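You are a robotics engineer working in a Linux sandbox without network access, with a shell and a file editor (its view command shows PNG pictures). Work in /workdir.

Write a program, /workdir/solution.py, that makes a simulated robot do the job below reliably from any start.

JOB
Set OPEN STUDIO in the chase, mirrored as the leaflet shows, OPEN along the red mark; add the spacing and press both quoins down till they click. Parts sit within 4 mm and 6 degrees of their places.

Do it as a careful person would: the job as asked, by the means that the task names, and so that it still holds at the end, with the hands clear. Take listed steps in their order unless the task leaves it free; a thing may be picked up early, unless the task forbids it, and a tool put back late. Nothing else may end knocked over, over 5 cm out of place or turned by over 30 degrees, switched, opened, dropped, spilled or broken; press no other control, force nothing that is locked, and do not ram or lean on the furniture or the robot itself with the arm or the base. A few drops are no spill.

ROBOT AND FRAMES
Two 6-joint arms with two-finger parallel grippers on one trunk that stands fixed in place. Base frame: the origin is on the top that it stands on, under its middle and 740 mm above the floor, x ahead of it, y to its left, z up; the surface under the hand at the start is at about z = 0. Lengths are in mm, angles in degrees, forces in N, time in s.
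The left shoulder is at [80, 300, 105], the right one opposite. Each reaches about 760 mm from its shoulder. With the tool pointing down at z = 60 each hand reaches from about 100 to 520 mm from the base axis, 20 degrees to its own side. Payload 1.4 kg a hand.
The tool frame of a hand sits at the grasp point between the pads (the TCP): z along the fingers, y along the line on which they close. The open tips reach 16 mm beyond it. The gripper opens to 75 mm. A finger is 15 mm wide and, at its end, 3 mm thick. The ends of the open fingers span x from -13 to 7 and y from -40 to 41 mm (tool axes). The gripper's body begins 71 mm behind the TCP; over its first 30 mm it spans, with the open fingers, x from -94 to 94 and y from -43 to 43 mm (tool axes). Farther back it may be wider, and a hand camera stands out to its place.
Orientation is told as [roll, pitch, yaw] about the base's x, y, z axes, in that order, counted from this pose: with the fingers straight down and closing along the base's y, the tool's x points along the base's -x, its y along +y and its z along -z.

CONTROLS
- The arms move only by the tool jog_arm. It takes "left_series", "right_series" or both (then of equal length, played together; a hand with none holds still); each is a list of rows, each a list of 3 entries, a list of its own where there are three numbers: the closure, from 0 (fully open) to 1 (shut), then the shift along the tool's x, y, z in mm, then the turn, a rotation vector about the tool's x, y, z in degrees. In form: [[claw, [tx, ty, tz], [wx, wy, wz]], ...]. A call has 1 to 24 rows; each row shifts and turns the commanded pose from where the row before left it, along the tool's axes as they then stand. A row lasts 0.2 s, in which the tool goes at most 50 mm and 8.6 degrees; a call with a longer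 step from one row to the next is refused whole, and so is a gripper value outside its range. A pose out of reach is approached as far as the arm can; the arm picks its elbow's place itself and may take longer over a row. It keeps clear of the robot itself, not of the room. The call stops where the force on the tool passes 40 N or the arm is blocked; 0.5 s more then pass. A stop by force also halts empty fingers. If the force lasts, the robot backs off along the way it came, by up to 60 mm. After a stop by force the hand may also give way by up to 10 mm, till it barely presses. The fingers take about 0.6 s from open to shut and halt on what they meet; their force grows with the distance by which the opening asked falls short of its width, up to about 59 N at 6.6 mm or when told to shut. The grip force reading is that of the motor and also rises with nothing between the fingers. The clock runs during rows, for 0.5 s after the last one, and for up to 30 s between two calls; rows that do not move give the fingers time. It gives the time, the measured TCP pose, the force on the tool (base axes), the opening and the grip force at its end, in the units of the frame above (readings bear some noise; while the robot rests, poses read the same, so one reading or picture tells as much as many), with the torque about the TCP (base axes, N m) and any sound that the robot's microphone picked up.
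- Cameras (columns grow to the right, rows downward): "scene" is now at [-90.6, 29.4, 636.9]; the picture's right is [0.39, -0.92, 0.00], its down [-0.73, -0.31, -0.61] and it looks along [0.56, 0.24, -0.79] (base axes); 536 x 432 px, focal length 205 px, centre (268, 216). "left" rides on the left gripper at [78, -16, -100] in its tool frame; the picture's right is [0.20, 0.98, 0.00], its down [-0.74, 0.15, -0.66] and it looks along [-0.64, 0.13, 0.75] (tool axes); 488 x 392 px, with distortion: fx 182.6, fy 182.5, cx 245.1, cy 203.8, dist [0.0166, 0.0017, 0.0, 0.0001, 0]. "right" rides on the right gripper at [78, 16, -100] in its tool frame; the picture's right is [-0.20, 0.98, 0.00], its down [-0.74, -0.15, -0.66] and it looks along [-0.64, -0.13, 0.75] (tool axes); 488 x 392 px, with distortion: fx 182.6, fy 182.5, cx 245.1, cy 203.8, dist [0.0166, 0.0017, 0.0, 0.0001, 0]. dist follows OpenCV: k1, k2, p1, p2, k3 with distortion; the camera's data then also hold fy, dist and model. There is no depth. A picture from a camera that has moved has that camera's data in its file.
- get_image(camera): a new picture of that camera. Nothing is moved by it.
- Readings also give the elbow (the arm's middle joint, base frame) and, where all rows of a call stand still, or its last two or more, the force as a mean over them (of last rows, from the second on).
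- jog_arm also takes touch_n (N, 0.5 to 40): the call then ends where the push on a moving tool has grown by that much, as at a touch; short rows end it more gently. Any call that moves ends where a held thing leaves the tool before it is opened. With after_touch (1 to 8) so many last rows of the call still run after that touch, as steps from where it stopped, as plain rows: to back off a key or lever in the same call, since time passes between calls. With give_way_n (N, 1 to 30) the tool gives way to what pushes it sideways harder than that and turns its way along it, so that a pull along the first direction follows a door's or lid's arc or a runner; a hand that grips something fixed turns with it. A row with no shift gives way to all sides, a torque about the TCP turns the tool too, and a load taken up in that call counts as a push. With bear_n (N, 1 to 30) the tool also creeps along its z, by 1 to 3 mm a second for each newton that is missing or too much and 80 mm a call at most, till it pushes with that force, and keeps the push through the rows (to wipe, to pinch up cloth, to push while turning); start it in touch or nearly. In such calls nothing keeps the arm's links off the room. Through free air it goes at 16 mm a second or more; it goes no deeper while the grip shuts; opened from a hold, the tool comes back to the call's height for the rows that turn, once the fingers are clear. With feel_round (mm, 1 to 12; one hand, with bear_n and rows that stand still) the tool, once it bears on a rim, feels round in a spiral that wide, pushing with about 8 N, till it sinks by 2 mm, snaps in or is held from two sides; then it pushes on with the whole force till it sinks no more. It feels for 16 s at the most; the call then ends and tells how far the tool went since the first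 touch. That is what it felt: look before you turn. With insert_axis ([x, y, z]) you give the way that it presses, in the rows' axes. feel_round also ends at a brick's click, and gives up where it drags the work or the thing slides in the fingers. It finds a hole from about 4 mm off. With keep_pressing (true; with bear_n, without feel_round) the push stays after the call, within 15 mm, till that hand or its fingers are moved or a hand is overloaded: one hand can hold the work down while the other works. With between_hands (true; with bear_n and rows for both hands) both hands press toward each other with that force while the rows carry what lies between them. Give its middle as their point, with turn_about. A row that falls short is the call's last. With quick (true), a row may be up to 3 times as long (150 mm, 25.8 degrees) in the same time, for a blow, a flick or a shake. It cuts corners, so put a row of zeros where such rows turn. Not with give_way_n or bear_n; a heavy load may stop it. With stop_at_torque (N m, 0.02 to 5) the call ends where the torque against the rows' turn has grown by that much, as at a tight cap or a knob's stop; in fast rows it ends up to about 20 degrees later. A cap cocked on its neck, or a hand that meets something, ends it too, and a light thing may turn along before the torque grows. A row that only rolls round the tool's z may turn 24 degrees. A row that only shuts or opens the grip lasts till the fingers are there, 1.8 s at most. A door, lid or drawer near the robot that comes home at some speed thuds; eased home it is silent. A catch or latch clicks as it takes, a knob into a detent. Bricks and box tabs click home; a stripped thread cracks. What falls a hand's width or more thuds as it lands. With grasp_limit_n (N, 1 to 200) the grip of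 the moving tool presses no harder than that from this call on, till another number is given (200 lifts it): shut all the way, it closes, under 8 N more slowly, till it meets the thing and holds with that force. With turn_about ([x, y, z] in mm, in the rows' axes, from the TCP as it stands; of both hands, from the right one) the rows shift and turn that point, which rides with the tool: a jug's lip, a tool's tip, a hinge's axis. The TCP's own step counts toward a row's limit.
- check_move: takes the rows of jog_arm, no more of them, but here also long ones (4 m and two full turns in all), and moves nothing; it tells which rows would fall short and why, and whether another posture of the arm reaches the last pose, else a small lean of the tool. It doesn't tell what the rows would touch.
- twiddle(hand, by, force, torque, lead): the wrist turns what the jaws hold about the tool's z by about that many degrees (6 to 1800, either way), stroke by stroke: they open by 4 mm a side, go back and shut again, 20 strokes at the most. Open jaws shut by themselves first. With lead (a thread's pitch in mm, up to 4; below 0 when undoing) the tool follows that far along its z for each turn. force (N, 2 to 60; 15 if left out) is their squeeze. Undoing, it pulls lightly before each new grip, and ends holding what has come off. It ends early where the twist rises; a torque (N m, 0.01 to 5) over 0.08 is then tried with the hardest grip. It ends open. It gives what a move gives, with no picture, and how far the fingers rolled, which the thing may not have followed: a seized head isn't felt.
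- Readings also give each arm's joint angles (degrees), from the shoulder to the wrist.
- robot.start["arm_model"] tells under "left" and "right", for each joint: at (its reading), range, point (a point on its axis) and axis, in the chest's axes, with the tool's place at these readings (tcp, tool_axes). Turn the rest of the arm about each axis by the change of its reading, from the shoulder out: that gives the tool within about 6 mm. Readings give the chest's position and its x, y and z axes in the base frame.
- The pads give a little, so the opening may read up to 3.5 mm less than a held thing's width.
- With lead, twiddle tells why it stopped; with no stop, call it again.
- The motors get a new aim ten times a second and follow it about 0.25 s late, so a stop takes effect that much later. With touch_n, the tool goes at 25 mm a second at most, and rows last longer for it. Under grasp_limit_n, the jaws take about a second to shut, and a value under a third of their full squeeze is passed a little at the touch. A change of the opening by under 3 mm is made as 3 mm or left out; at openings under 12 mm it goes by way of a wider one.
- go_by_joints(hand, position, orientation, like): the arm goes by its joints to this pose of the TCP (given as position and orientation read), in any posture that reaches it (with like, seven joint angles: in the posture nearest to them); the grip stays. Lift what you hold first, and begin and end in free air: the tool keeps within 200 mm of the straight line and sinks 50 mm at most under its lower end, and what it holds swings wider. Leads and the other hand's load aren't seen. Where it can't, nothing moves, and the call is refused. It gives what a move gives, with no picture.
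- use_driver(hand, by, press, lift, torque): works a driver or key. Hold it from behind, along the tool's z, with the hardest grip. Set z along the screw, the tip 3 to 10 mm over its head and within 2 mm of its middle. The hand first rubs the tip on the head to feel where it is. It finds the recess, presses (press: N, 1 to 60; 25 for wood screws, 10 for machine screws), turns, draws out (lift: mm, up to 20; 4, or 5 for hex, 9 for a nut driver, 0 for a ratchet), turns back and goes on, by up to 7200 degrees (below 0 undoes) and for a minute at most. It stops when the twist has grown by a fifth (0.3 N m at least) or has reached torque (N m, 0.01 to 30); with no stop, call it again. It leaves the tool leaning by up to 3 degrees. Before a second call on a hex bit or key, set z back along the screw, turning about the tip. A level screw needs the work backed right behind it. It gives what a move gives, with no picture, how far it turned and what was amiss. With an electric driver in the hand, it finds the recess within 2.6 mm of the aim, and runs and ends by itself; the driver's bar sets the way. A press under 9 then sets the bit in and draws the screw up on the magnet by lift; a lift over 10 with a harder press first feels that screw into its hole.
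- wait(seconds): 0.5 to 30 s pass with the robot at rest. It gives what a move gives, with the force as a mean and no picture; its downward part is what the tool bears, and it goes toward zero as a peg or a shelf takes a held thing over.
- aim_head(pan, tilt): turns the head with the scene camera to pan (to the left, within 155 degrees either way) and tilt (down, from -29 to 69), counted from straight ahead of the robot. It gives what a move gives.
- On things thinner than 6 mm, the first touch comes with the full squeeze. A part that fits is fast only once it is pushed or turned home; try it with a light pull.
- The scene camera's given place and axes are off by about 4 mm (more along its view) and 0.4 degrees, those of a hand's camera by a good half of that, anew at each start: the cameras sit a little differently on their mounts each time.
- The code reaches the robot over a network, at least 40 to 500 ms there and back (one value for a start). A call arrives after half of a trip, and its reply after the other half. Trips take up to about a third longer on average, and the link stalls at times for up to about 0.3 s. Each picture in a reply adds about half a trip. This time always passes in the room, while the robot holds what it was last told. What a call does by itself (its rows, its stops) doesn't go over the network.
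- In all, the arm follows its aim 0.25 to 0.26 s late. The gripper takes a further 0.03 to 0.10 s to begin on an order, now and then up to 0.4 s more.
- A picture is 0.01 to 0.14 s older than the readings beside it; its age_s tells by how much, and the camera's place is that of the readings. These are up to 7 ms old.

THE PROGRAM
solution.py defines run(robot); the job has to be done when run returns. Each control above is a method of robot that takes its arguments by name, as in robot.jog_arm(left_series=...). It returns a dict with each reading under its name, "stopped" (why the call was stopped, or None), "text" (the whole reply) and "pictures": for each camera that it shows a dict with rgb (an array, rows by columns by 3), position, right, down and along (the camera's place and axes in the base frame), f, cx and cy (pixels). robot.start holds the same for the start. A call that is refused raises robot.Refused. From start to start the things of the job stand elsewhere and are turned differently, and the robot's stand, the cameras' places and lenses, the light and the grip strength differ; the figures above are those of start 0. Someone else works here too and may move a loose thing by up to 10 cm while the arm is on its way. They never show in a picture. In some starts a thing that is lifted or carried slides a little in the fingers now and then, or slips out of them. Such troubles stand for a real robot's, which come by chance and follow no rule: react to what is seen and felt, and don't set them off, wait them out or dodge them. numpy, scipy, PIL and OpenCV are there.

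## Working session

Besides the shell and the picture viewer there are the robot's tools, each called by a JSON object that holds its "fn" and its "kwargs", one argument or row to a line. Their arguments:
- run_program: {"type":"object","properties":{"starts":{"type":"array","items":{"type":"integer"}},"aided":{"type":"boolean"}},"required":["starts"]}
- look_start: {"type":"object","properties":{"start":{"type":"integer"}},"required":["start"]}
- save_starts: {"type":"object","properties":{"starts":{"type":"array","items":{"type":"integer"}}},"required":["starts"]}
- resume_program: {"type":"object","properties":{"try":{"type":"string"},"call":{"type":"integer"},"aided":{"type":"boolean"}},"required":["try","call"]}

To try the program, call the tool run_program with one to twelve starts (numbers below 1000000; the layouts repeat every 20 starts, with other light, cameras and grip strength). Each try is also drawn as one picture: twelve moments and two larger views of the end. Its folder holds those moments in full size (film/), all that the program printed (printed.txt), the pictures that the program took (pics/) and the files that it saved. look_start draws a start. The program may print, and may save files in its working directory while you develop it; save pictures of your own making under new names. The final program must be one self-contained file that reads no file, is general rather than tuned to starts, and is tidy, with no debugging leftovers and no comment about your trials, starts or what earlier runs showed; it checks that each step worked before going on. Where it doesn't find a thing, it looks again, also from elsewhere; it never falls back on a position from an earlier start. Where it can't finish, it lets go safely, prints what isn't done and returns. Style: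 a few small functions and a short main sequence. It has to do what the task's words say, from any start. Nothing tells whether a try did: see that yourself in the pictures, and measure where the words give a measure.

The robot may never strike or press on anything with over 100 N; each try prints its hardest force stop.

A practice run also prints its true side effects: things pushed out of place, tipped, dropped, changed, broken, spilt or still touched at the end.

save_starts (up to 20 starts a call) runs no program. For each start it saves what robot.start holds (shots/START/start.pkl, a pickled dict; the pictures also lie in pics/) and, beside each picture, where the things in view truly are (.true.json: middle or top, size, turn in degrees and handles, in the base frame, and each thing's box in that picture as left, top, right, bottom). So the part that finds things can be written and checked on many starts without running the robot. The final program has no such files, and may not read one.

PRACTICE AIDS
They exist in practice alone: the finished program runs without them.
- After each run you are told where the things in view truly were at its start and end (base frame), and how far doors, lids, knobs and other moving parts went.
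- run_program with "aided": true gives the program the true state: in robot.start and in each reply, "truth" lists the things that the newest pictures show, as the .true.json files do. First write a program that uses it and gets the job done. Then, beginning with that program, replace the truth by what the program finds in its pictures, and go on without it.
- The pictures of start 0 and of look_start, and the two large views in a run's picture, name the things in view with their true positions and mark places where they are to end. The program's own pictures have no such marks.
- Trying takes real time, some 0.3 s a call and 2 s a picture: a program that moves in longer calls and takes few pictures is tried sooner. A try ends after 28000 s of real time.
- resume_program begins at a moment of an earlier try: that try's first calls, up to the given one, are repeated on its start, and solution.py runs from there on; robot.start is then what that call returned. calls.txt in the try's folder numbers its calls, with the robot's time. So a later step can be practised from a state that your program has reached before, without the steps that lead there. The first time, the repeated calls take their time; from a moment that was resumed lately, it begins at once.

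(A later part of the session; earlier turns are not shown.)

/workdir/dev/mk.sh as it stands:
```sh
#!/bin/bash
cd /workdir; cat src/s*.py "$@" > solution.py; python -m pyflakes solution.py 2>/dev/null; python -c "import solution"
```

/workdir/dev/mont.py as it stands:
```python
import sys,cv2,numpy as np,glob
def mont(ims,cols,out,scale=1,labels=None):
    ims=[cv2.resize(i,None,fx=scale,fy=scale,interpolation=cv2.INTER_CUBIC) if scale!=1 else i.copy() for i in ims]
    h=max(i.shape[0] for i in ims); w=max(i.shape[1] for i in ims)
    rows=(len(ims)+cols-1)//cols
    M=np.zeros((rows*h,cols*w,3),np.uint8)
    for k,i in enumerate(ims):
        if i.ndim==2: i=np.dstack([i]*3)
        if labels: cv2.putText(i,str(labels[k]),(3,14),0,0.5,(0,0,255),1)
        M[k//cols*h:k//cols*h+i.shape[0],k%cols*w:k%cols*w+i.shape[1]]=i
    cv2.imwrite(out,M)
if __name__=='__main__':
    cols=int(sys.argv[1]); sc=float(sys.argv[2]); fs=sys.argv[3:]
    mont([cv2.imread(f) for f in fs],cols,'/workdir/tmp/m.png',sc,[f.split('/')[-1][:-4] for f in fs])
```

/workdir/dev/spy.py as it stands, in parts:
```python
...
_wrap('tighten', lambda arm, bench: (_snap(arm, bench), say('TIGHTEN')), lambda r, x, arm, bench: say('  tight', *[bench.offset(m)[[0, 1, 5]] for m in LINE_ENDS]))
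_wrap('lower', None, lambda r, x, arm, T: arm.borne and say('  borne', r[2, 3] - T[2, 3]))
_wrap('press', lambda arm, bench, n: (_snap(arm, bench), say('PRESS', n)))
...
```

```bash
cd /workdir && dev/mk.sh dev/spy.py && wc solution.py && cat dev/ev.py dev/off.py
```

```text
 1810 12531 93486 solution.py
"""End state of aided tries from the last truth seen of each part."""
exec(open('/workdir/dev/off.py').read())
for name in sys.argv[1:]:
  for d in sorted(glob.glob('/workdir/runs/%s*'%name)):
    L=open(d+'/log.txt').read().splitlines()
    print(d.split('/')[-1],'|',' | '.join(l.split('PRINT ')[1][:70] for l in L if 'PRINT' in l))
    for l in L:
        if 'FINAL' in l: print('   ',re.sub(r'\s+',' ',l.split('FINAL')[1]))
import os; os.environ['OMP_NUM_THREADS']=os.environ['OPENBLAS_NUM_THREADS']='1'
import sys,glob,pickle,time
for f in sorted(glob.glob('/workdir/src/s*.py')): exec(compile(open(f).read(),f,'exec'))
sys.path.insert(0,'/workdir/dev')
from mont import mont
from multiprocessing import Pool
np.set_printoptions(precision=1,suppress=True,linewidth=190)
STARTS=[0,2,3,4,5,6,7,8,9,11]
def kind(t):
    n=t['name']
    if 'letter' in n: return n.split()[1].upper()
    for k,v in dict(blank='blank',reglet='reglet',blue='blue bar',long='long quoin',short='short quoin',chase='chase').items():
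        if k in n: return v
def load(s):
    L=pickle.load(open(f'/workdir/runs/007_start{s}/log.pkl','rb')); T={}
    for g in L:
        for t in g['truth']:
            if kind(t): T[(t['name'],round(t['centre'][0]/20),round(t['centre'][1]/20))]=t
    return L,list(T.values())
def draw(v,things,scene=None,z=2,col=(0,255,0)):
    im=cv2.resize(v.rgb[:,:,::-1].clip(0,255).astype(np.uint8),None,fx=z,fy=z,interpolation=cv2.INTER_CUBIC)
    for t in things:
        o=Outline(v,t,things if scene is None else scene)
        for p in v.project(carry(t.T,o.edges[:,:3]))[0]: cv2.circle(im,tuple((((p+.5)*z-.5)*16).round().astype(int).tolist()),6,col,-1,cv2.LINE_AA,4)
    return im
def yaw(T): return np.degrees(np.arctan2(T[1,0],T[0,0]))
def tilt(T): return np.degrees(np.arccos(np.clip(T[2,2],-1,1)))
NEW=[0,2,3,5,6,8,9,10,14,19]
class Replay:
    """Gives the logged pictures in turn; moves arrive exactly."""
    def __init__(self,s,run='013'):
        self.L=pickle.load(open(f'/workdir/runs/{run}_start{s}/log.pkl','rb')); self.start=self.L[0]; self.i=0; self.T=read_pose(self.start); T={}
        for g in self.L:
            for t in g.get('truth',[]):
                if kind(t): T[(t['name'],round(t['centre'][0]/20),round(t['centre'][1]/20))]=t
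        self.truth=list(T.values())
    def jog_arm(self,left_series,**k):
        from scipy.spatial.transform import Rotation as Rot
        for c,t,w in left_series: self.T=self.T@twist(np.r_[t,w])
        return dict(left_position=self.T[:3,3],left_orientation=Rot.from_matrix((self.T@DOWN)[:3,:3]).as_euler('xyz',degrees=True),left_gripper_width=75*(1-c),stopped=None)
    def check_move(self,**k): return {}
    def get_image(self,camera):
        self.i+=1; g=self.L[self.i]; self.T=read_pose(g); return g
class Run:
    """A logged try."""
    def __init__(self,name):
        d=glob.glob('/workdir/runs/%s*/log.pkl'%name)[0]; self.__dict__.update(pickle.load(open(d,'rb'))); self.by={g['call']:g for g in self.pics}
    def state(self,call):
        s=self.states[max(c for c in self.states if c<=call)]
        class R: start=self.start
        arm,bench=Arm(R),Bench(R); arm.calibration=Calibration(s['cal']); arm.mount=s['mount']
        bench.board,bench.chase,bench.leaflet=(Thing(*s[k]) for k in ('board','chase','leaflet'))
        bench.loose=[Thing(*p) for p in s['loose']]; bench.forme={n:Thing(*p) for n,p in s['forme'].items()}; bench.heap=s['heap'].astype(float)
        return arm,bench
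    def view(self,call,arm=None):
        arm=arm or self.state(10**6)[0]; g=self.by[call]; p=g['pictures']['left']; q=backward(View(p).T@np.linalg.inv(arm.given_mount))
        tool=arm.calibration.pose(q); v=View(p,tool@arm.mount,q); v.hide_hand(tool,g['opening']); v.call=call; v.tool=tool; return v
    def truth(self,call): return [t for t in self.by[call].get('truth',[]) if kind(t)]
def crop(v,place,things=(),scene=None,r=70,z=3):
    im=draw(v,list(things),scene,z); u,w=(v.project(np.asarray(place,float))[0]*z).round().astype(int); r*=z
    return np.pad(im,((2*r,2*r),(2*r,2*r),(0,0)))[max(0,w+r):,max(0,u+r):][:2*r,:2*r]
def sheet(ims,n=3,f='tmp/m.png'):
    ims=list(ims); ims+=[0*ims[0]]*(-len(ims)%n); cv2.imwrite(f,np.vstack([np.hstack(ims[i:i+n]) for i in range(0,len(ims),n)]))
```

{"fn": "run_program", "kwargs": {
  "starts": [11,13,16,34,23,29,39,37,38,27],
  "aided": true
}}

```text
start 11: the program ran to its end; ended at 1912 s after 1475 calls; force stops 0; side effects: none; picture: runs/023_start11/film.png
truly, at the start (base frame, mm): type chase middle [327.0, 233.0, 17.0], turned -132.0 degrees; blank spacing block middle [488.0, 458.0, 18.0], turned 59.0 degrees; letter o block middle [529.0, 142.0, 17.0], turned -47.0 degrees; letter p block middle [645.0, 298.0, 21.0], turned 20.0 degrees; letter e block middle [390.0, 359.0, 21.0], turned -135.0 degrees; letter n block middle [188.0, -122.0, 17.0], turned -140.0 degrees; blank spacing block middle [357.0, 456.0, 9.0], turned -96.0 degrees; letter s block middle [441.0, 308.0, 21.0], turned -135.0 degrees; letter t block middle [364.0, 36.0, 21.0], turned -138.0 degrees; letter u block middle [528.0, 325.0, 21.0], turned -88.0 degrees; letter d block middle [491.0, 381.0, 21.0],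 turned -31.0 degrees; letter i block middle [638.0, 384.0, 7.0], turned 58.0 degrees; letter o block middle [549.0, 536.0, 12.0], turned -43.0 degrees; pale wooden reglet middle [208.0, -28.0, 18.0], turned -47.0 degrees; blue furniture bar middle [236.0, 130.0, 18.0], turned 136.0 degrees; long quoin middle [149.0, 77.0, 20.0], turned -135.0 degrees
truly, at the end (base frame, mm): type chase middle [328.0, 231.0, 17.0], turned -132.0 degrees; blank spacing block middle [399.0, 243.0, 22.0], turned 48.0 degrees; letter o block middle [355.0, 276.0, 25.0], turned -132.0 degrees; letter p block middle [347.0, 185.0, 25.0], turned -132.0 degrees; letter e block middle [364.0, 204.0, 25.0], turned -132.0 degrees; letter n block middle [382.0, 224.0, 25.0], turned 48.0 degrees; blank spacing block middle [311.0, 145.0, 22.0], turned -132.0 degrees; letter s block middle [272.0, 185.0, 25.0], turned -132.0 degrees; letter t block middle [290.0, 203.0, 25.0], turned -132.0 degrees; letter u block middle [308.0, 223.0, 25.0], turned -132.0 degrees; letter d block middle [327.0, 245.0, 25.0], turned -132.0 degrees; letter i block middle [341.0, 260.0, 25.0], turned 48.0 degrees; letter o block middle [327.0, 164.0, 25.0], turned 48.0 degrees; pale wooden reglet middle [335.0, 213.0, 22.0], turned 48.0 degrees; blue furniture bar middle [293.0, 251.0, 22.0], turned -132.0 degrees; long quoin middle [280.0, 264.0, 24.0], turned 48.0 degrees
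Setback: the D is not where it was
Setback: <lambda>() takes 4 positional arguments but 5 were given
The forme is set and locked.

start 13: the program ran to its end; ended at 2102 s after 1795 calls; force stops 0; side effects: none; picture: runs/023_start13/film.png
truly, at the start (base frame, mm): type chase middle [286.0, 228.0, 17.0], turned 121.0 degrees; blank spacing block middle [546.0, 553.0, 9.0], turned -70.0 degrees; letter o block middle [385.0, 15.0, 21.0], turned 34.0 degrees; letter p block middle [623.0, 386.0, 17.0], turned -48.0 degrees; letter e block middle [286.0, 459.0, 12.0], turned 37.0 degrees; letter n block middle [237.0, -112.0, 21.0], turned 62.0 degrees; blank spacing block middle [552.0, 418.0, 18.0], turned -135.0 degrees; letter s block middle [441.0, 308.0, 21.0], turned -135.0 degrees; letter t block middle [304.0, -53.0, 21.0], turned 103.0 degrees; letter u block middle [538.0, 303.0, 21.0], turned -135.0 degrees; letter d block middle [453.0, 409.0, 21.0], turned 70.0 degrees; letter i block middle [667.0, 305.0, 21.0], turned 72.0 degrees; letter o block middle [376.0, 455.0, 12.0], turned -146.0 degrees; pale wooden reglet middle [202.0, -24.0, 18.0], turned 68.0 degrees; blue furniture bar middle [180.0, 47.0, 18.0], turned -135.0 degrees; long quoin middle [149.0, 77.0, 20.0], turned -135.0 degrees
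truly, at the end (base frame, mm): type chase middle [285.0, 227.0, 17.0], turned 121.0 degrees; blank spacing block middle [276.0, 156.0, 22.0], turned -59.0 degrees; letter o block middle [320.0, 189.0, 25.0], turned 121.0 degrees; letter p block middle [235.0, 223.0, 25.0], turned 121.0 degrees; letter e block middle [248.0, 201.0, 25.0], turned 121.0 degrees; letter n block middle [263.0, 177.0, 25.0], turned 121.0 degrees; blank spacing block middle [208.0, 269.0, 22.0], turned 121.0 degrees; letter s block middle [256.0, 294.0, 25.0], turned 121.0 degrees; letter t block middle [270.0, 272.0, 25.0], turned 121.0 degrees; letter u block middle [283.0, 249.0, 25.0], turned 121.0 degrees; letter d block middle [298.0, 225.0, 25.0], turned 121.0 degrees; letter i block middle [309.0, 207.0, 25.0], turned 121.0 degrees; letter o block middle [221.0, 247.0, 25.0], turned 121.0 degrees; pale wooden reglet middle [266.0, 226.0, 22.0], turned 121.0 degrees; blue furniture bar middle [315.0, 255.0, 22.0], turned -59.0 degrees; long quoin middle [330.0, 264.0, 24.0], turned -59.0 degrees
Setback: no clear way
Setback: the fingers missed the D
Setback: the fingers missed the D
Setback: the fingers missed the D
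The forme is set and locked.

start 16: the program ran to its end; ended at 1951 s after 1403 calls; force stops 0; side effects: none; picture: runs/023_start16/film.png
truly, at the start (base frame, mm): type chase middle [306.0, 260.0, 17.0], turned 125.0 degrees; blank spacing block middle [459.0, 375.0, 18.0], turned 6.0 degrees; letter o block middle [418.0, 132.0, 21.0], turned 108.0 degrees; letter p block middle [629.0, 391.0, 16.0], turned 70.0 degrees; letter e block middle [500.0, 414.0, 21.0], turned 33.0 degrees; letter n block middle [260.0, -50.0, 21.0], turned -122.0 degrees; blank spacing block middle [540.0, 465.0, 15.0], turned -169.0 degrees; letter s block middle [441.0, 308.0, 21.0], turned -135.0 degrees; letter t block middle [363.0, 48.0, 21.0], turned -180.0 degrees; letter u block middle [564.0, 325.0, 21.0], turned 11.0 degrees; letter d block middle [341.0, 468.0, 12.0], turned -3.0 degrees; letter i block middle [492.0, 257.0, 21.0], turned -135.0 degrees; letter o block middle [401.0, 431.0, 16.0], turned 126.0 degrees; pale wooden reglet middle [163.0, -52.0, 18.0], turned -118.0 degrees; blue furniture bar middle [180.0, 47.0, 18.0], turned -135.0 degrees; long quoin middle [149.0, 77.0, 20.0], turned -135.0 degrees
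truly, at the end (base frame, mm): type chase middle [306.0, 260.0, 17.0], turned 125.0 degrees; blank spacing block middle [226.0, 295.0, 22.0], turned -55.0 degrees; letter o block middle [344.0, 223.0, 25.0], turned 125.0 degrees; letter p block middle [257.0, 251.0, 25.0], turned 125.0 degrees; letter e block middle [272.0, 230.0, 25.0], turned 125.0 degrees; letter n block middle [287.0, 208.0, 25.0], turned -55.0 degrees; blank spacing block middle [302.0, 187.0, 22.0], turned 125.0 degrees; letter s block middle [273.0, 324.0, 25.0], turned 125.0 degrees; letter t block middle [287.0, 303.0, 25.0], turned 125.0 degrees; letter u block middle [303.0, 281.0, 25.0], turned 125.0 degrees; letter d block middle [319.0, 258.0, 25.0], turned 125.0 degrees; letter i block middle [331.0, 241.0, 25.0], turned 125.0 degrees; letter o block middle [240.0, 275.0, 25.0], turned -55.0 degrees; pale wooden reglet middle [287.0, 256.0, 22.0], turned -55.0 degrees; blue furniture bar middle [334.0, 288.0, 22.0], turned -55.0 degrees; long quoin middle [349.0, 299.0, 24.0], turned -55.0 degrees
The forme is set and locked.

start 34: the program ran to its end; ended at 1971 s after 1349 calls; force stops 0; side effects: none; picture: runs/023_start34/film.png
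truly, at the start (base frame, mm): type chase middle [332.0, 205.0, 17.0], turned -135.0 degrees; letter o block middle [389.0, 82.0, 21.0], turned -178.0 degrees; letter p block middle [637.0, 282.0, 21.0], turned 87.0 degrees; letter e block middle [409.0, 325.0, 21.0], turned 16.0 degrees; letter n block middle [223.0, -16.0, 21.0], turned -68.0 degrees; blank spacing block middle [347.0, 375.0, 14.0], turned 52.0 degrees; letter s block middle [317.0, 429.0, 12.0], turned 155.0 degrees; letter t block middle [315.0, -52.0, 21.0], turned 54.0 degrees; letter u block middle [640.0, 366.0, 17.0], turned 132.0 degrees; letter d block middle [467.0, 352.0, 21.0], turned 46.0 degrees; letter i block middle [605.0, 409.0, 16.0], turned -85.0 degrees; letter o block middle [447.0, 417.0, 21.0], turned 162.0 degrees; pale wooden reglet middle [183.0, 15.0, 18.0], turned 39.0 degrees; blue furniture bar middle [195.0, 161.0, 18.0], turned 139.0 degrees; long quoin middle [149.0, 77.0, 20.0], turned -135.0 degrees; short quoin middle [105.0, 141.0, 8.0], turned 153.0 degrees
truly, at the end (base frame, mm): type chase middle [333.0, 204.0, 17.0], turned -135.0 degrees; blank spacing block middle [311.0, 119.0, 22.0], turned 45.0 degrees; letter o block middle [329.0, 137.0, 25.0], turned -135.0 degrees; letter p block middle [349.0, 157.0, 25.0], turned -135.0 degrees; letter e block middle [367.0, 175.0, 25.0], turned -135.0 degrees; letter n block middle [386.0, 194.0, 25.0], turned 45.0 degrees; blank spacing block middle [404.0, 212.0, 22.0], turned 45.0 degrees; letter s block middle [275.0, 160.0, 25.0], turned -135.0 degrees; letter t block middle [293.0, 178.0, 25.0], turned -135.0 degrees; letter u block middle [312.0, 197.0, 25.0], turned -135.0 degrees; letter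 d block middle [332.0, 218.0, 25.0], turned -135.0 degrees; letter i block middle [347.0, 232.0, 25.0], turned -135.0 degrees; letter o block middle [362.0, 247.0, 25.0], turned -135.0 degrees; pale wooden reglet middle [339.0, 186.0, 22.0], turned -135.0 degrees; blue furniture bar middle [299.0, 226.0, 22.0], turned -135.0 degrees; long quoin middle [286.0, 239.0, 24.0], turned 45.0 degrees
Setback: the P is missing
Setback: the P is missing
Setback: the arm was stopped: stopped in row 12 (left hand): the held thing left the tool; the commanded pose is now the measured one
The forme is set and locked.

start 23: the program ran to its end; ended at 2303 s after 1503 calls; force stops 0; side effects: none; picture: runs/023_start23/film.png
truly, at the start (base frame, mm): type chase middle [323.0, 240.0, 17.0], turned 136.0 degrees; blank spacing block middle [460.0, 419.0, 18.0], turned -112.0 degrees; letter o block middle [560.0, 211.0, 21.0], turned 20.0 degrees; letter p block middle [636.0, 291.0, 21.0], turned -43.0 degrees; letter e block middle [493.0, 589.0, 12.0], turned -141.0 degrees; letter n block middle [270.0, -124.0, 17.0], turned -32.0 degrees; blank spacing block middle [486.0, 478.0, 18.0], turned -22.0 degrees; letter s block middle [397.0, 361.0, 21.0], turned -159.0 degrees; letter t block middle [341.0, -33.0, 21.0], turned -20.0 degrees; letter u block middle [618.0, 408.0, 15.0], turned -93.0 degrees; letter d block middle [533.0, 400.0, 21.0], turned -135.0 degrees; letter i block middle [493.0, 276.0, 21.0], turned -8.0 degrees; letter o block middle [567.0, 450.0, 16.0], turned -156.0 degrees; pale wooden reglet middle [209.0, 17.0, 18.0], turned -135.0 degrees; blue furniture bar middle [180.0, 47.0, 18.0], turned -135.0 degrees;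 long quoin middle [149.0, 77.0, 20.0], turned -135.0 degrees
truly, at the end (base frame, mm): type chase middle [322.0, 240.0, 17.0], turned 136.0 degrees; blank spacing block middle [237.0, 260.0, 22.0], turned 136.0 degrees; letter o block middle [255.0, 243.0, 25.0], turned -44.0 degrees; letter p block middle [276.0, 222.0, 25.0], turned 136.0 degrees; letter e block middle [294.0, 204.0, 25.0], turned 136.0 degrees; letter n block middle [314.0, 185.0, 25.0], turned -44.0 degrees; blank spacing block middle [333.0, 167.0, 22.0], turned -44.0 degrees; letter s block middle [278.0, 297.0, 25.0], turned 136.0 degrees; letter t block middle [296.0, 279.0, 25.0], turned 136.0 degrees; letter u block middle [316.0, 261.0, 25.0], turned 136.0 degrees; letter d block middle [336.0, 241.0, 25.0], turned 136.0 degrees; letter i block middle [351.0, 227.0, 25.0], turned -44.0 degrees; letter o block middle [367.0, 212.0, 25.0], turned 136.0 degrees; pale wooden reglet middle [304.0, 233.0, 22.0], turned -44.0 degrees; blue furniture bar middle [344.0, 274.0, 22.0], turned -44.0 degrees; long quoin middle [357.0, 287.0, 24.0], turned -44.0 degrees
Setback: <lambda>() takes 4 positional arguments but 5 were given
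The forme is set and locked.

start 29: the program ran to its end; ended at 2615 s after 2307 calls; force stops 0; side effects: none; picture: runs/023_start29/film.png
truly, at the start (base frame, mm): type chase middle [272.0, 274.0, 17.0], turned 47.0 degrees; blank spacing block middle [358.0, 432.0, 9.0], turned 170.0 degrees; letter o block middle [410.0, 47.0, 21.0], turned 158.0 degrees; letter p block middle [564.0, 355.0, 21.0], turned 78.0 degrees; letter e block middle [390.0, 359.0, 21.0], turned -135.0 degrees; letter n block middle [187.0, -128.0, 17.0], turned 4.0 degrees; blank spacing block middle [465.0, 355.0, 18.0], turned -6.0 degrees; letter s block middle [516.0, 404.0, 21.0], turned -20.0 degrees; letter t block middle [299.0, -54.0, 21.0], turned 133.0 degrees; letter u block middle [523.0, 306.0, 21.0], turned -85.0 degrees; letter d block middle [464.0, 455.0, 21.0], turned -169.0 degrees; letter i block middle [601.0, 281.0, 21.0], turned 97.0 degrees; letter o block middle [436.0, 405.0, 21.0], turned -135.0 degrees; pale wooden reglet middle [151.0, -48.0, 18.0], turned 34.0 degrees; blue furniture bar middle [180.0, 47.0, 18.0], turned -135.0 degrees; long quoin middle [149.0, 77.0, 20.0], turned -135.0 degrees
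truly, at the end (base frame, mm): type chase middle [267.0, 281.0, 17.0], turned 47.0 degrees; blank spacing block middle [285.0, 367.0, 17.0], turned -133.0 degrees; letter o block middle [238.0, 237.0, 25.0], turned -133.0 degrees; letter p block middle [249.0, 328.0, 19.0], turned 47.0 degrees; letter e block middle [231.0, 309.0, 20.0], turned 47.0 degrees; letter n block middle [212.0, 289.0, 20.0], turned 47.0 degrees; blank spacing block middle [195.0, 270.0, 17.0], turned 47.0 degrees; letter s block middle [323.0, 327.0, 25.0], turned 47.0 degrees; letter t block middle [305.0, 309.0, 25.0], turned 47.0 degrees; letter u block middle [287.0, 289.0, 25.0], turned 47.0 degrees; letter d block middle [267.0, 268.0, 25.0], turned 47.0 degrees; letter i block middle [253.0, 253.0, 25.0], turned -133.0 degrees; letter o block middle [268.0, 349.0, 19.0], turned -133.0 degrees; pale wooden reglet middle [260.0, 299.0, 20.0], turned -133.0 degrees; blue furniture bar middle [301.0, 261.0, 26.0], turned 47.0 degrees; long quoin middle [314.0, 248.0, 29.0], turned 47.0 degrees
Setback: the blue bar can't be taken
Setback: the blue bar can't be taken
The forme is set and locked.

start 39: the program ran to its end; ended at 1473 s after 1716 calls; force stops 0; side effects: none; picture: runs/023_start39/film.png
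truly, at the start (base frame, mm): type chase middle [261.0, 280.0, 16.0], turned -44.0 degrees; blank spacing block middle [487.0, 354.0, 18.0], turned -135.0 degrees; letter o block middle [356.0, 12.0, 21.0], turned 164.0 degrees; letter p block middle [614.0, 386.0, 19.0], turned 114.0 degrees; letter e block middle [390.0, 359.0, 21.0], turned -135.0 degrees; letter n block middle [188.0, -74.0, 21.0], turned 11.0 degrees; blank spacing block middle [362.0, 452.0, 9.0], turned -122.0 degrees; letter s block middle [441.0, 308.0, 21.0], turned -135.0 degrees; letter t block middle [252.0, -19.0, 21.0], turned -135.0 degrees; letter u block middle [414.0, 199.0, 21.0], turned -96.0 degrees; letter d block middle [310.0, 423.0, 12.0], turned -141.0 degrees; letter i block middle [528.0, 312.0, 21.0], turned -96.0 degrees; letter o block middle [555.0, 453.0, 18.0], turned 8.0 degrees; pale wooden reglet middle [262.0, -69.0, 18.0], turned 45.0 degrees; blue furniture bar middle [180.0, 47.0, 18.0], turned -135.0 degrees; long quoin middle [149.0, 77.0, 20.0], turned -135.0 degrees
truly, at the end (base frame, mm): type chase middle [261.0, 281.0, 16.0], turned -44.0 degrees; blank spacing block middle [251.0, 353.0, 17.0], turned 136.0 degrees; letter o block middle [328.0, 279.0, 28.0], turned 136.0 degrees; letter p block middle [307.0, 299.0, 26.0], turned -44.0 degrees; letter e block middle [289.0, 317.0, 23.0], turned -44.0 degrees; letter n block middle [269.0, 335.0, 21.0], turned 136.0 degrees; blank spacing block middle [346.0, 262.0, 27.0], turned 136.0 degrees; letter s block middle [306.0, 225.0, 30.0], turned 136.0 degrees; letter t block middle [287.0, 243.0, 28.0], turned -43.0 degrees; letter u block middle [267.0, 261.0, 25.0], turned -43.0 degrees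; letter d block middle [247.0, 281.0, 23.0], turned -43.0 degrees; letter i block middle [232.0, 295.0, 21.0], turned -43.0 degrees; letter o block middle [216.0, 310.0, 20.0], turned -43.0 degrees; pale wooden reglet middle [279.0, 288.0, 22.0], turned -43.0 degrees; blue furniture bar middle [239.0, 248.0, 22.0], turned 137.0 degrees; long quoin middle [227.0, 234.0, 24.0], turned -43.0 degrees
The forme is set and locked.

start 37: the program ran to its end; ended at 1454 s after 1500 calls; force stops 0; side effects: none; picture: runs/023_start37/film.png
truly, at the start (base frame, mm): type chase middle [315.0, 240.0, 17.0], turned 157.0 degrees; letter o block middle [433.0, 67.0, 21.0], turned -46.0 degrees; letter p block middle [649.0, 255.0, 17.0], turned 26.0 degrees; letter e block middle [286.0, 453.0, 12.0], turned -121.0 degrees; letter n block middle [231.0, -102.0, 21.0], turned -12.0 degrees; blank spacing block middle [559.0, 507.0, 9.0], turned -136.0 degrees; letter s block middle [441.0, 308.0, 21.0], turned -135.0 degrees; letter t block middle [300.0, -20.0, 21.0], turned -119.0 degrees; letter u block middle [678.0, 311.0, 21.0], turned 32.0 degrees; letter d block middle [486.0, 443.0, 21.0], turned 76.0 degrees; letter i block middle [509.0, 277.0, 21.0], turned -172.0 degrees; letter o block middle [436.0, 405.0, 21.0], turned -135.0 degrees; pale wooden reglet middle [150.0, -88.0, 16.0], turned 45.0 degrees; blue furniture bar middle [192.0, 165.0, 18.0], turned 131.0 degrees; long quoin middle [149.0, 77.0, 20.0], turned -135.0 degrees; short quoin middle [124.0, 129.0, 17.0], turned 114.0 degrees
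truly, at the end (base frame, mm): type chase middle [315.0, 240.0, 17.0], turned 157.0 degrees; blank spacing block middle [228.0, 228.0, 22.0], turned 157.0 degrees; letter o block middle [251.0, 218.0, 25.0], turned -23.0 degrees; letter p block middle [278.0, 207.0, 25.0], turned 157.0 degrees; letter e block middle [301.0, 197.0, 25.0], turned 157.0 degrees; letter n block middle [327.0, 186.0, 25.0], turned -23.0 degrees; blank spacing block middle [350.0, 176.0, 22.0], turned 157.0 degrees; letter s block middle [253.0, 277.0, 25.0], turned 157.0 degrees; letter t block middle [276.0, 267.0, 25.0], turned 157.0 degrees; letter u block middle [301.0, 256.0, 25.0], turned 157.0 degrees; letter d block middle [327.0, 245.0, 25.0], turned 157.0 degrees; letter i block middle [346.0, 237.0, 25.0], turned 157.0 degrees; letter o block middle [366.0, 229.0, 25.0], turned 157.0 degrees; pale wooden reglet middle [300.0, 227.0, 22.0], turned 157.0 degrees; blue furniture bar middle [323.0, 280.0, 22.0], turned 157.0 degrees; long quoin middle [330.0, 296.0, 24.0], turned -23.0 degrees
Setback: the fingers missed the O
The forme is set and locked.

start 38: the program ran to its end; ended at 1689 s after 1144 calls; force stops 0; side effects: none; picture: runs/023_start38/film.png
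truly, at the start (base frame, mm): type chase middle [332.0, 205.0, 17.0], turned -135.0 degrees; blank spacing block middle [487.0, 354.0, 18.0], turned -135.0 degrees; letter o block middle [359.0, 73.0, 21.0], turned -30.0 degrees; letter p block middle [628.0, 379.0, 18.0], turned 83.0 degrees; letter e block middle [391.0, 337.0, 21.0], turned -38.0 degrees; letter n block middle [244.0, -53.0, 21.0], turned -109.0 degrees; blank spacing block middle [495.0, 429.0, 18.0], turned -163.0 degrees; letter s block middle [441.0, 308.0, 21.0], turned -135.0 degrees; letter t block middle [441.0, 84.0, 21.0], turned 118.0 degrees; letter u block middle [579.0, 320.0, 21.0], turned -44.0 degrees; letter d block middle [508.0, 499.0, 18.0], turned 79.0 degrees; letter i block middle [646.0, 308.0, 21.0], turned 87.0 degrees; letter o block middle [358.0, 471.0, 12.0], turned 86.0 degrees; pale wooden reglet middle [227.0, -164.0, 9.0], turned -11.0 degrees; blue furniture bar middle [180.0, 47.0, 18.0], turned -135.0 degrees; long quoin middle [149.0, 77.0, 20.0], turned -135.0 degrees
truly, at the end (base frame, mm): type chase middle [333.0, 204.0, 17.0], turned -135.0 degrees; blank spacing block middle [312.0, 119.0, 22.0], turned -135.0 degrees; letter o block middle [362.0, 248.0, 25.0], turned 46.0 degrees; letter p block middle [349.0, 157.0, 25.0], turned -135.0 degrees; letter e block middle [367.0, 175.0, 25.0], turned -135.0 degrees; letter n block middle [386.0, 194.0, 25.0], turned 45.0 degrees; blank spacing block middle [404.0, 212.0, 22.0], turned -135.0 degrees; letter s block middle [275.0, 160.0, 25.0], turned -135.0 degrees; letter t block middle [293.0, 178.0, 25.0], turned -135.0 degrees; letter u block middle [312.0, 197.0, 25.0], turned -135.0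 degrees; letter d block middle [332.0, 218.0, 25.0], turned -135.0 degrees; letter i block middle [347.0, 232.0, 25.0], turned -134.0 degrees; letter o block middle [329.0, 137.0, 25.0], turned 45.0 degrees; pale wooden reglet middle [339.0, 186.0, 22.0], turned 45.0 degrees; blue furniture bar middle [298.0, 227.0, 22.0], turned 45.0 degrees; long quoin middle [286.0, 239.0, 24.0], turned 45.0 degrees
Setback: the blue bar is missing
The forme is set and locked.

start 27: the program ran to its end; ended at 1504 s after 1146 calls; force stops 0; side effects: none; picture: runs/023_start27/film.png
truly, at the start (base frame, mm): type chase middle [332.0, 205.0, 17.0], turned -135.0 degrees; blank spacing block middle [487.0, 354.0, 18.0], turned -135.0 degrees; letter o block middle [441.0, 99.0, 21.0], turned 89.0 degrees; letter p block middle [511.0, 303.0, 21.0], turned -36.0 degrees; letter e block middle [355.0, 451.0, 12.0], turned 49.0 degrees; letter n block middle [237.0, -59.0, 21.0], turned -70.0 degrees; blank spacing block middle [510.0, 550.0, 9.0], turned -143.0 degrees; letter s block middle [381.0, 347.0, 21.0], turned -125.0 degrees; letter t block middle [383.0, 39.0, 21.0], turned 165.0 degrees; letter u block middle [655.0, 318.0, 21.0], turned -74.0 degrees; letter d block middle [533.0, 400.0, 21.0], turned -135.0 degrees; letter i block middle [492.0, 257.0, 21.0], turned -135.0 degrees; letter o block middle [453.0, 402.0, 21.0], turned -33.0 degrees; pale wooden reglet middle [209.0, 17.0, 18.0], turned -135.0 degrees; blue furniture bar middle [180.0, 47.0, 18.0], turned -135.0 degrees; long quoin middle [149.0, 77.0, 20.0], turned -135.0 degrees
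truly, at the end (base frame, mm): type chase middle [333.0, 204.0, 17.0], turned -135.0 degrees; blank spacing block middle [312.0, 119.0, 22.0], turned -135.0 degrees; letter o block middle [362.0, 247.0, 25.0], turned -135.0 degrees; letter p block middle [350.0, 157.0, 25.0], turned -135.0 degrees; letter e block middle [368.0, 175.0, 25.0], turned -135.0 degrees; letter n block middle [387.0, 194.0, 25.0], turned 45.0 degrees; blank spacing block middle [405.0, 212.0, 22.0], turned -135.0 degrees; letter s block middle [275.0, 160.0, 25.0], turned -135.0 degrees; letter t block middle [293.0, 178.0, 25.0], turned -135.0 degrees; letter u block middle [312.0, 197.0, 25.0], turned -135.0 degrees; letter d block middle [333.0, 217.0, 25.0], turned -135.0 degrees; letter i block middle [347.0, 232.0, 25.0], turned -135.0 degrees; letter o block middle [329.0, 136.0, 25.0], turned 45.0 degrees; pale wooden reglet middle [340.0, 185.0, 22.0], turned 45.0 degrees; blue furniture bar middle [299.0, 226.0, 22.0], turned 45.0 degrees; long quoin middle [287.0, 239.0, 24.0], turned 45.0 degrees
Setback: the fingers missed the reglet
The forme is set and locked.
```

```bash
cd /workdir && sed -i "s/lambda r, x, arm, T: arm.borne/lambda r, x, arm, T, *a: arm.borne/" dev/spy.py && python dev/ev.py 023; ls runs/023_start11; grep -h -A8 BUG runs/023_*/log.txt | cut -c1-200 | head -40
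```

```text
023_start11 | Setback: the D is not where it was | Setback: <lambda>() takes 4 positional arguments but 5 were given | The forme is set and locked.
     [-0.8 0.2 0.4] [-0.3 0.3 -0. ] [-0.4 0.2 0.7] [-0.4 0.4 0. ] [-0.2 0.1 0. ] [-0.1 -0.1 0.3] [-0.5 0.7 -0.5] [-0.7 0.8 0.6] [-0.8 0.6 0. ] [-0.6 0.6 0.1] [-0.8 0.6 0.1] [-0.7 0.5 0.2] [-0.8 0.5 -0.3] [-0.2 0.6 -0. ] [-0.8 -0.6 -0. ] [-1.3 -0.3 -0. ]
023_start13 | Setback: no clear way | Setback: the fingers missed the D | Setback: the fingers missed the D | Setback: the fingers missed the D | The forme is set and locked.
     [-1.1 0.3 -0.4] [0.3 0.1 0.1] [ 0.7 -0.1 0.3] [0.8 0.3 0.3] [ 0.6 0.1 -0.7] [ 0. 0. -0.2] [-0.1 0.6 0.4] [ 0.1 0.7 -0.9] [0.1 0.6 0.1] [0.3 0.8 0.1] [ 0.1 0.7 -0.3] [0.2 0.7 0. ] [0.2 0.7 0.3] [-0.4 0.2 0.6] [-0.4 -0.4 0.3] [-0.4 -0.3 0.2]
023_start16 | The forme is set and locked.
     [ 0.6 -0.3 -0.3] [ 0.2 -0.3 -0.3] [ 0.2 -0.2 0.2] [ 0.2 0.1 -0.3] [ 0.3 0.1 -0.5] [ 1.5 0.1 -0.2] [ 0.7 1.3 -0.3] [ 0.2 0. -0.5] [ 0.3 -0. -0.2] [ 0.3 0.3 -0.3] [ 0. 0.4 -0.4] [ 0.3 0.5 -0.4] [0.3 0.6 0. ] [-0.1 0.3 -0.2] [-0.2 -0.9 -0.4] [ 0.2 -0.2 -0.5]
023_start23 | Setback: <lambda>() takes 4 positional arguments but 5 were given | The forme is set and locked.
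     [ 0.7 -0.5 0. ] [ 1. -0.1 -0.5] [ 0.8 -0.2 1.2] [ 0.2 0.1 -0.8] [ 0.2 0.2 -0.4] [ 0.9 -0.3 0.7] [ 0.7 0.9 -0. ] [ 0.3 0.1 -0. ] [ 0.3 -0.1 0.5] [ 0.4 -0. 0.2] [ 0.3 -0.2 0.4] [ 0.7 -0.2 0.2] [ 0.9 -0.4 0.3] [ 0.5 -0.3 0.1] [-0.1 -0.7 0.1] [ 0.2 -0. -0.3]
023_start27 | Setback: the fingers missed the reglet | The forme is set and locked.
     [-1.2 0. 0.4] [-0.3 0.2 -0. ] [-0.3 0.2 0.1] [-0.4 0.4 0. ] [-0.1 0.5 -0.6] [-0.1 0.3 -0.9] [-0.5 1.2 -0.2] [-0.6 0.9 -0.1] [-0.7 0.7 0.2] [-0.7 0.6 -0.2] [-0.8 1. -0.3] [-0.4 1.1 -0.1] [-0.1 1.1 -0.9] [-0.7 0.3 -0.1] [-0.9 -0.4 0.1] [-0.3 0. -0.2]
023_start29 | Setback: the blue bar can't be taken | Setback: the blue bar can't be taken | The forme is set and locked.
     [-0.1 -0. 0.3] [ 0.4 -0.2 0. ] [ 0.9 -0.3 0.2] [ 0.6 -0. -0.5] [ 0.5 -0.5 0.4] [ 0.6 -0.5 0.5] [ 0.3 0.5 -0.1] [-0.1 0.7 -1.2] [ 0.2 0.5 -0. ] [0.7 0.3 0.3] [0.5 0. 0.4] [ 0.4 -0.1 0.5] [-0.4 -0.2 0.6] [ 0. -0.5 0.1] [ 0. -0.7 0.6] [-0.5 -0.9 0.6]
023_start34 | Setback: the P is missing | Setback: the P is missing | Setback: the arm was stopped: stopped in row 12 (left hand): the held  | The forme is set and locked.
     [-1.1 0.4 -0.2] [-0.9 0.2 0.2] [-1.1 0.1 0.5] [-1.1 0.1 0.4] [-0.8 0.1 -0.6] [-1.6 -0.2 0.3] [-0.9 1.2 -0. ] [-1. 0.8 0.3] [-1.1 0.6 0.4] [-1.1 0.7 0.2] [-1.5 0.7 -0. ] [-1.1 0.7 0. ] [-0.9 0.7 -0.4] [-0.8 0.6 0.1] [-1.1 -0.2 0.5] [-1. -0.5 -0. ]
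023_start37 | Setback: the fingers missed the O | The forme is set and locked.
     [ 1.2 -0.5 -0.2] [ 1.6 -0.5 -0.5] [ 1.5 -0.6 0. ] [ 1.3 -0.1 -0.5] [ 1.6 -0.1 -0.4] [2.3 0.1 0.4] [ 1.3 0.8 -0.7] [ 1. -0.2 -0.7] [ 0.9 -0.2 -0.4] [ 0.9 0.1 -0.6] [ 0.6 0.3 -0.6] [ 1.1 0.2 -0.7] [ 1.2 0.3 -0.5] [ 1.2 -0.3 -0.5] [ 0.1 -1.1 -0.7] [ 0.6 -0.2 -0.6]
023_start38 | Setback: the blue bar is missing | The forme is set and locked.
     [-1.5 0.2 1.6] [-0.6 0.1 0.5] [-0.7 0.1 0.3] [-0.6 0.2 -0.2] [-0.2 0.1 -0.9] [-0.6 -0.1 0.1] [-0.6 1.2 -0.1] [-0.8 0.9 0.2] [-0.9 0.7 0.3] [-1. 0.9 0.1] [-1.5 0.8 0.1] [-1.3 0.7 -0. ] [-1.2 0.8 -0.2] [-0.4 -0.6 -0.4] [-0.9 -0.5 0.1] [-0.6 -0.2 -0.6]
023_start39 | The forme is set and locked.
     [-0. 1.1 -0.2] [ 0.6 -0.1 -0.9] [ 0.6 -0.1 -0.1] [ 0.6 0.5 -0.2] [ 0.7 0.3 -0.4] [ 1.9 0.4 -0.2] [ 0.1 0.7 -0.6] [-0.4 0.4 -0.9] [-0.6 0.4 -0.2] [-0.7 0.6 -0.3] [-0.9 0.6 0.4] [-0.6 0.5 -0.1] [-0.7 0.4 -0.9] [-0.8 -1. -0.2] [-0.7 -0.6 -0. ] [ 0. 0.1 -1.1]
calls.txt
film
film.png
log.pkl
log.txt
pics
printed.txt
solution.py
[1358 c993 r1567] BUG ne 1689, in persist
    step(attempt)
    ~~~~^^^^^^^^^
  File "solution.py", line 1721, in <lambda>
    if all(persist(arm, lambda attempt: work(arm, bench, number, attempt), 6) for number in range(len(FORME))):
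                                        ~~~~^^^^^^^^^^^^^^^^^^^^^^^^^^^^^
  File "solution.py", line 1676, in work
    set_part(arm, bench, number)
    ~~~~~~~~^^^^^^^^^^^^^^^^^^^^
--
[1616 c1096 r1740] BUG ne 1689, in persist
    step(attempt)
    ~~~~^^^^^^^^^
  File "solution.py", line 1721, in <lambda>
    if all(persist(arm, lambda attempt: work(arm, bench, number, attempt), 6) for number in range(len(FORME))):
                                        ~~~~^^^^^^^^^^^^^^^^^^^^^^^^^^^^^
  File "solution.py", line 1676, in work
    set_part(arm, bench, number)
    ~~~~~~~~^^^^^^^^^^^^^^^^^^^^
```

```bash
cd /workdir && for s in 11 23; do echo == $s; grep -v "^  File\|^    \|^Type" runs/023_start$s/log.txt | grep -B14 -A12 "lambda" | cut -c1-190; done
```

```text
== 11
[1213 c890 r1428]    move calls 8 [ 1.3 -0.4  0.9  0.2  0.3 -0.1]
[1218 c893 r1432]   held 41.0/42 seen [ 0.1  0.1 -0.1] s0.53
[1224 c898 r1440]     chase [ 6.3  0.7 -0.  -0.  -0.   0. ] [314.9 226.4   9.1] y-132.4 t0.2
[1231 c905 r1448]   stop 92 after 13.1 slid [ 2.5 -4.8 -8. ] s0.41
[1244 c916 r1470]   pick O [288. 462.  15.] y-20 t90 s0.00 cost 8.5 spare 12 lean 50 pad [0. 0. 5.]
[1268 c928 r1482]   held 41.2/42 seen [-0.2 -2.5  6.7] s0.80
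[1277 c936 r1493]   stop 10 after 5.0 slid [-0.2  0.  -0.1] s0.64
[1286 c944 r1502]    move calls 6 [-0.2 -0.2 -0.6 -0.  -0.2 -0.1]
[1309 c959 r1523]   study O [288.  462.   11.5] y140 t0 s0.00 -> O [289.6 459.3  11.5] y140 t0 s0.80
[1309 c960 r1526]   pick O [289.6 459.3  11.5] y140 t0 s0.80 cost 0.5 spare 12 lean 0 pad [ 0.   0.  -1.2]
[1333 c972 r1538]   held 41.2/42 seen [-0.4  0.4 -0. ] s0.84
[1339 c977 r1545]     chase [-5.9 -0.6  0.   0.   0.  -0.1] [318.4 231.1   9.1] y-132.5 t0.2
[1339 c978 r1545]   stop 0 after 0.0 slid [-1.5  0.1  0.7] s0.66
[1354 c989 r1563]    move calls 5 [ 0.  -0.6  0.4  0.2  0.3 -0. ]
[1358 c993 r1567] PRINT Setback: <lambda>() takes 4 positional arguments but 5 were given
[1358 c993 r1567] BUG ne 1689, in persist

[1404 c1031 r1602] stock views [1000, 1003, 1006, 1010, 1013, 1016, 1019, 1022, 1025, 1028, 1031]
[1410 c1034 r1609] candidates O 0.83
[1410 c1034 r1609] stock missing {}
[1410 c1034 r1609] SET 12 O refusals 0
[1410 c1035 r1611]   pick O [291.7 458.8  11.5] y-39 t0 s0.83 cost 0.5 spare 12 lean 0 pad [ 0.   0.  -1.2]
[1427 c1046 r1620]   held 41.2/42 seen [ 0.4  0.7 -0. ] s0.81
[1433 c1052 r1627]   stop 0 after 0.0 slid [1.8 0.1 0.7] s0.61
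[1439 c1057 r1632]    move calls 5 [-0.2  0.6 -0.2 -0.   0.1  0.1]
[1451 c1067 r1644]   offset [-0.5 -6.5  0.1] s0.75
[1451 c1067 r1644]   push 7 1 [-0.5 -9.6 -0.3]
== 23
[1508 c1029 r1635]     chase [-2.   1.2  0.   0.   0.   0.5] [324.4 238.9   9.3] y136.0 t0.3
[1508 c1029 r1635]   closed [ 0.4 -6.9 -0.3] [ 0.9 -7.7  0.2] [ 0.5 -7.5  0.2] [ 0.4 -7.   0.1] [ 0.6 -9.6 -1.1]
[1508 c1029 r1635] SET 12 O refusals 0
[1508 c1030 r1644]   pick O [571.  450.   17.9] y-156 t22 s0.65 cost 8.2 spare 12 lean 28 pad [0. 0. 5.]
[1528 c1039 r1652]    move calls 5 [-0.5 -0.1 -0.9  0.4 -0.1  0. ]
[1536 c1043 r1657]   held 41.5/42 seen [ 2.5 -0.6 -1. ] s0.60
[1543 c1048 r1666]     chase [ 6.9  0.9 -0.   0.  -0.  -0.8] [318.8 243.1   9.3] y135.1 t0.3
[1550 c1055 r1675]   stop 11 after 5.1 slid [ 0.8 -7.8 -5.8] s0.42
[1562 c1062 r1689]    move calls 5 [ 0.3  0.5  0.2 -0.1 -0.1  0.3]
[1570 c1067 r1697]   pick O [288.  462.   11.5] y160 t0 s0.00 cost 0.6 spare 12 lean 0 pad [ 0.   0.  -1.2]
[1585 c1077 r1707]    move calls 5 [ 0.3 -0.4  0.3  0.1  0.2  0. ]
[1591 c1080 r1711]   held 41.1/42 seen [-2.2  2.4  0. ] s0.85
[1598 c1085 r1720]     chase [-6.1 -0.4  0.   0.   0.   0.1] [323.5 239.    9.3] y135.3 t0.3
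[1598 c1086 r1721]   stop 0 after 0.0 slid [ 0.9 -0.   0.7] s0.69
[1616 c1096 r1740] PRINT Setback: <lambda>() takes 4 positional arguments but 5 were given
[1616 c1096 r1740] BUG ne 1689, in persist

[1680 c1136 r1786] stock views [1103, 1106, 1109, 1112, 1118, 1121, 1124, 1127, 1130, 1133, 1136]
[1687 c1139 r1793] candidates O 0.84
[1687 c1139 r1793] stock missing {}
[1687 c1139 r1793] SET 12 O refusals 0
[1687 c1140 r1796]   pick O [288.5 457.5  11.5] y-31 t0 s0.84 cost 0.8 spare 12 lean 0 pad [ 0.   0.  -1.2]
[1709 c1150 r1808]   held 41.2/42 seen [-1.5  0.1 -0. ] s0.87
[1716 c1156 r1818]   stop 1 after 0.0 slid [1.2 0.  0.6] s0.69
[1736 c1168 r1838]   offset [ 0.2 -8.1  0.7] s0.62
[1736 c1168 r1838]   push 7 1 [-0.5 -7.9 -0.4]
[1755 c1179 r1854]   push 8 1 [-0.6 -8.6 -0.2]
```

```bash
cd /workdir && for s in 13; do echo == $s; grep -B7 -A6 "Setback" runs/023_start$s/log.txt | cut -c1-190; done
```

```text
== 13
[661 c701 r1004]    move calls 6 [ 0.3 -0.2  0.6  0.   0.1  0.2]
[668 c705 r1008]   held 41.0/42 seen [-0.7  0.5 -0. ] s0.73
[675 c712 r1015]   stop 0 after 0.0 slid [-0.1  0.1  0.2] s0.46
[692 c725 r1033]   offset [ 1.2 -6.4 -0.2] s0.58
[692 c725 r1033] SET 5 blank refusals 0
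[692 c726 r1040]   pick blank [545.5 562.4   8.9] y-68 t180 s0.00 cost 9.5 spare 19 lean 14 pad [-6.  0. -5.]
[716 c736 r1052]   held 41.6/42 seen [-2.6 -0.2 -0. ] s0.78
[724 c760 r1066] PRINT Setback: no clear way
[779 c798 r1100] stock views [768, 771, 774, 777, 780, 783, 786, 789, 792, 795, 798]
[787 c801 r1112] candidates blank 0.80
[806 c811 r1125]   study blank [293.4 161.7  22.4] y112 t0 s0.80 -> blank [292.6 162.2  22.5] y112 t0 s0.76
[806 c811 r1125] stock missing {}
[806 c811 r1125]   push 0 1 [-0.1 -9.4  0.8]
[825 c820 r1136]   push 1 1 [ 0.7 -9.4 -0.1]
--
[1096 c1097 r1342]   held 41.0/42 seen [ 1.1  1.5 -0. ] s0.79
[1103 c1103 r1351]   stop 0 after 0.0 slid [0.4 0.  0.1] s0.59
[1118 c1114 r1366]   offset [ 0.8 -8.2  0.8] s0.73
[1118 c1114 r1366] SET 10 D refusals 19
[1118 c1115 r1367]   pick D [454.  416.   20.3] y70 t0 s0.82 cost 4.1 spare 17 lean 0 pad [-10.    0.   -1.2]
[1132 c1125 r1374]    move calls 6 [ 0.4 -0.  -0.3 -0.1  0.3  0. ]
[1137 c1128 r1378]   held 42.9/42 seen [0.5 0.4 0. ] s0.84
[1137 c1128 r1378] PRINT Setback: the fingers missed the D
[1189 c1166 r1415] stock views [1135, 1138, 1141, 1144, 1148, 1151, 1154, 1157, 1160, 1163, 1166]
[1196 c1169 r1422]     NOT THERE blank [276.6 164.1  22.4] y120 t0 s0.68 seen blank [276.7 164.2  22.4] y120 t0 s0.64 exp 8
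[1198 c1172 r1424]     NOT THERE blank [277.4 164.6  22.4] y120 t0 s0.68 seen blank [277.5 164.7  22.4] y121 t0 s0.62 exp 8
[1208 c1176 r1432] candidates D 0.81
[1208 c1176 r1432] stock missing {}
[1208 c1176 r1432] SET 10 D refusals 19
[1208 c1177 r1434]   pick D [452.  415.9  20.5] y70 t0 s0.81 cost 4.5 spare 17 lean 0 pad [-10.    0.   -1.2]
[1224 c1186 r1443]   held 42.9/42 seen [ 1.2  0.8 -0. ] s0.84
[1224 c1186 r1443] PRINT Setback: the fingers missed the D
[1290 c1234 r1492] stock views [1193, 1196, 1199, 1202, 1205, 1209, 1212, 1215, 1218, 1221, 1224, 1227, 1230, 1234]
[1296 c1237 r1501] candidates D 0.80
[1296 c1237 r1501] stock missing {}
[1296 c1237 r1501] SET 10 D refusals 19
[1296 c1238 r1502]   pick D [449.3 417.5  20.6] y69 t0 s0.80 cost 4.5 spare 17 lean 0 pad [-10.    0.   -1.2]
[1312 c1248 r1510]    move calls 6 [ 0.2  0.2 -1.  -0.2  0.1 -0.1]
[1318 c1251 r1515]   held 42.9/42 seen [0.5 0.6 0. ] s0.83
[1318 c1251 r1515] PRINT Setback: the fingers missed the D
[1369 c1292 r1551] stock views [1258, 1261, 1264, 1267, 1270, 1274, 1277, 1280, 1283, 1286, 1289, 1292]
[1369 c1292 r1552]     NOT THERE I [668.5 310.7  24.4] y-107 t3 s0.60 seen I [668.3 310.5  24.2] y-109 t3 s0.43 exp 336
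[1385 c1299 r1591]     NOT THERE blank [208.  276.4  22.5] y-60 t0 s0.46 seen blank [209.  276.9  22.5] y-62 t0 s0.37 exp 61
[1391 c1302 r1596] candidates D 0.83
[1391 c1302 r1596] stock missing {}
[1391 c1302 r1596] SET 10 D refusals 19
```

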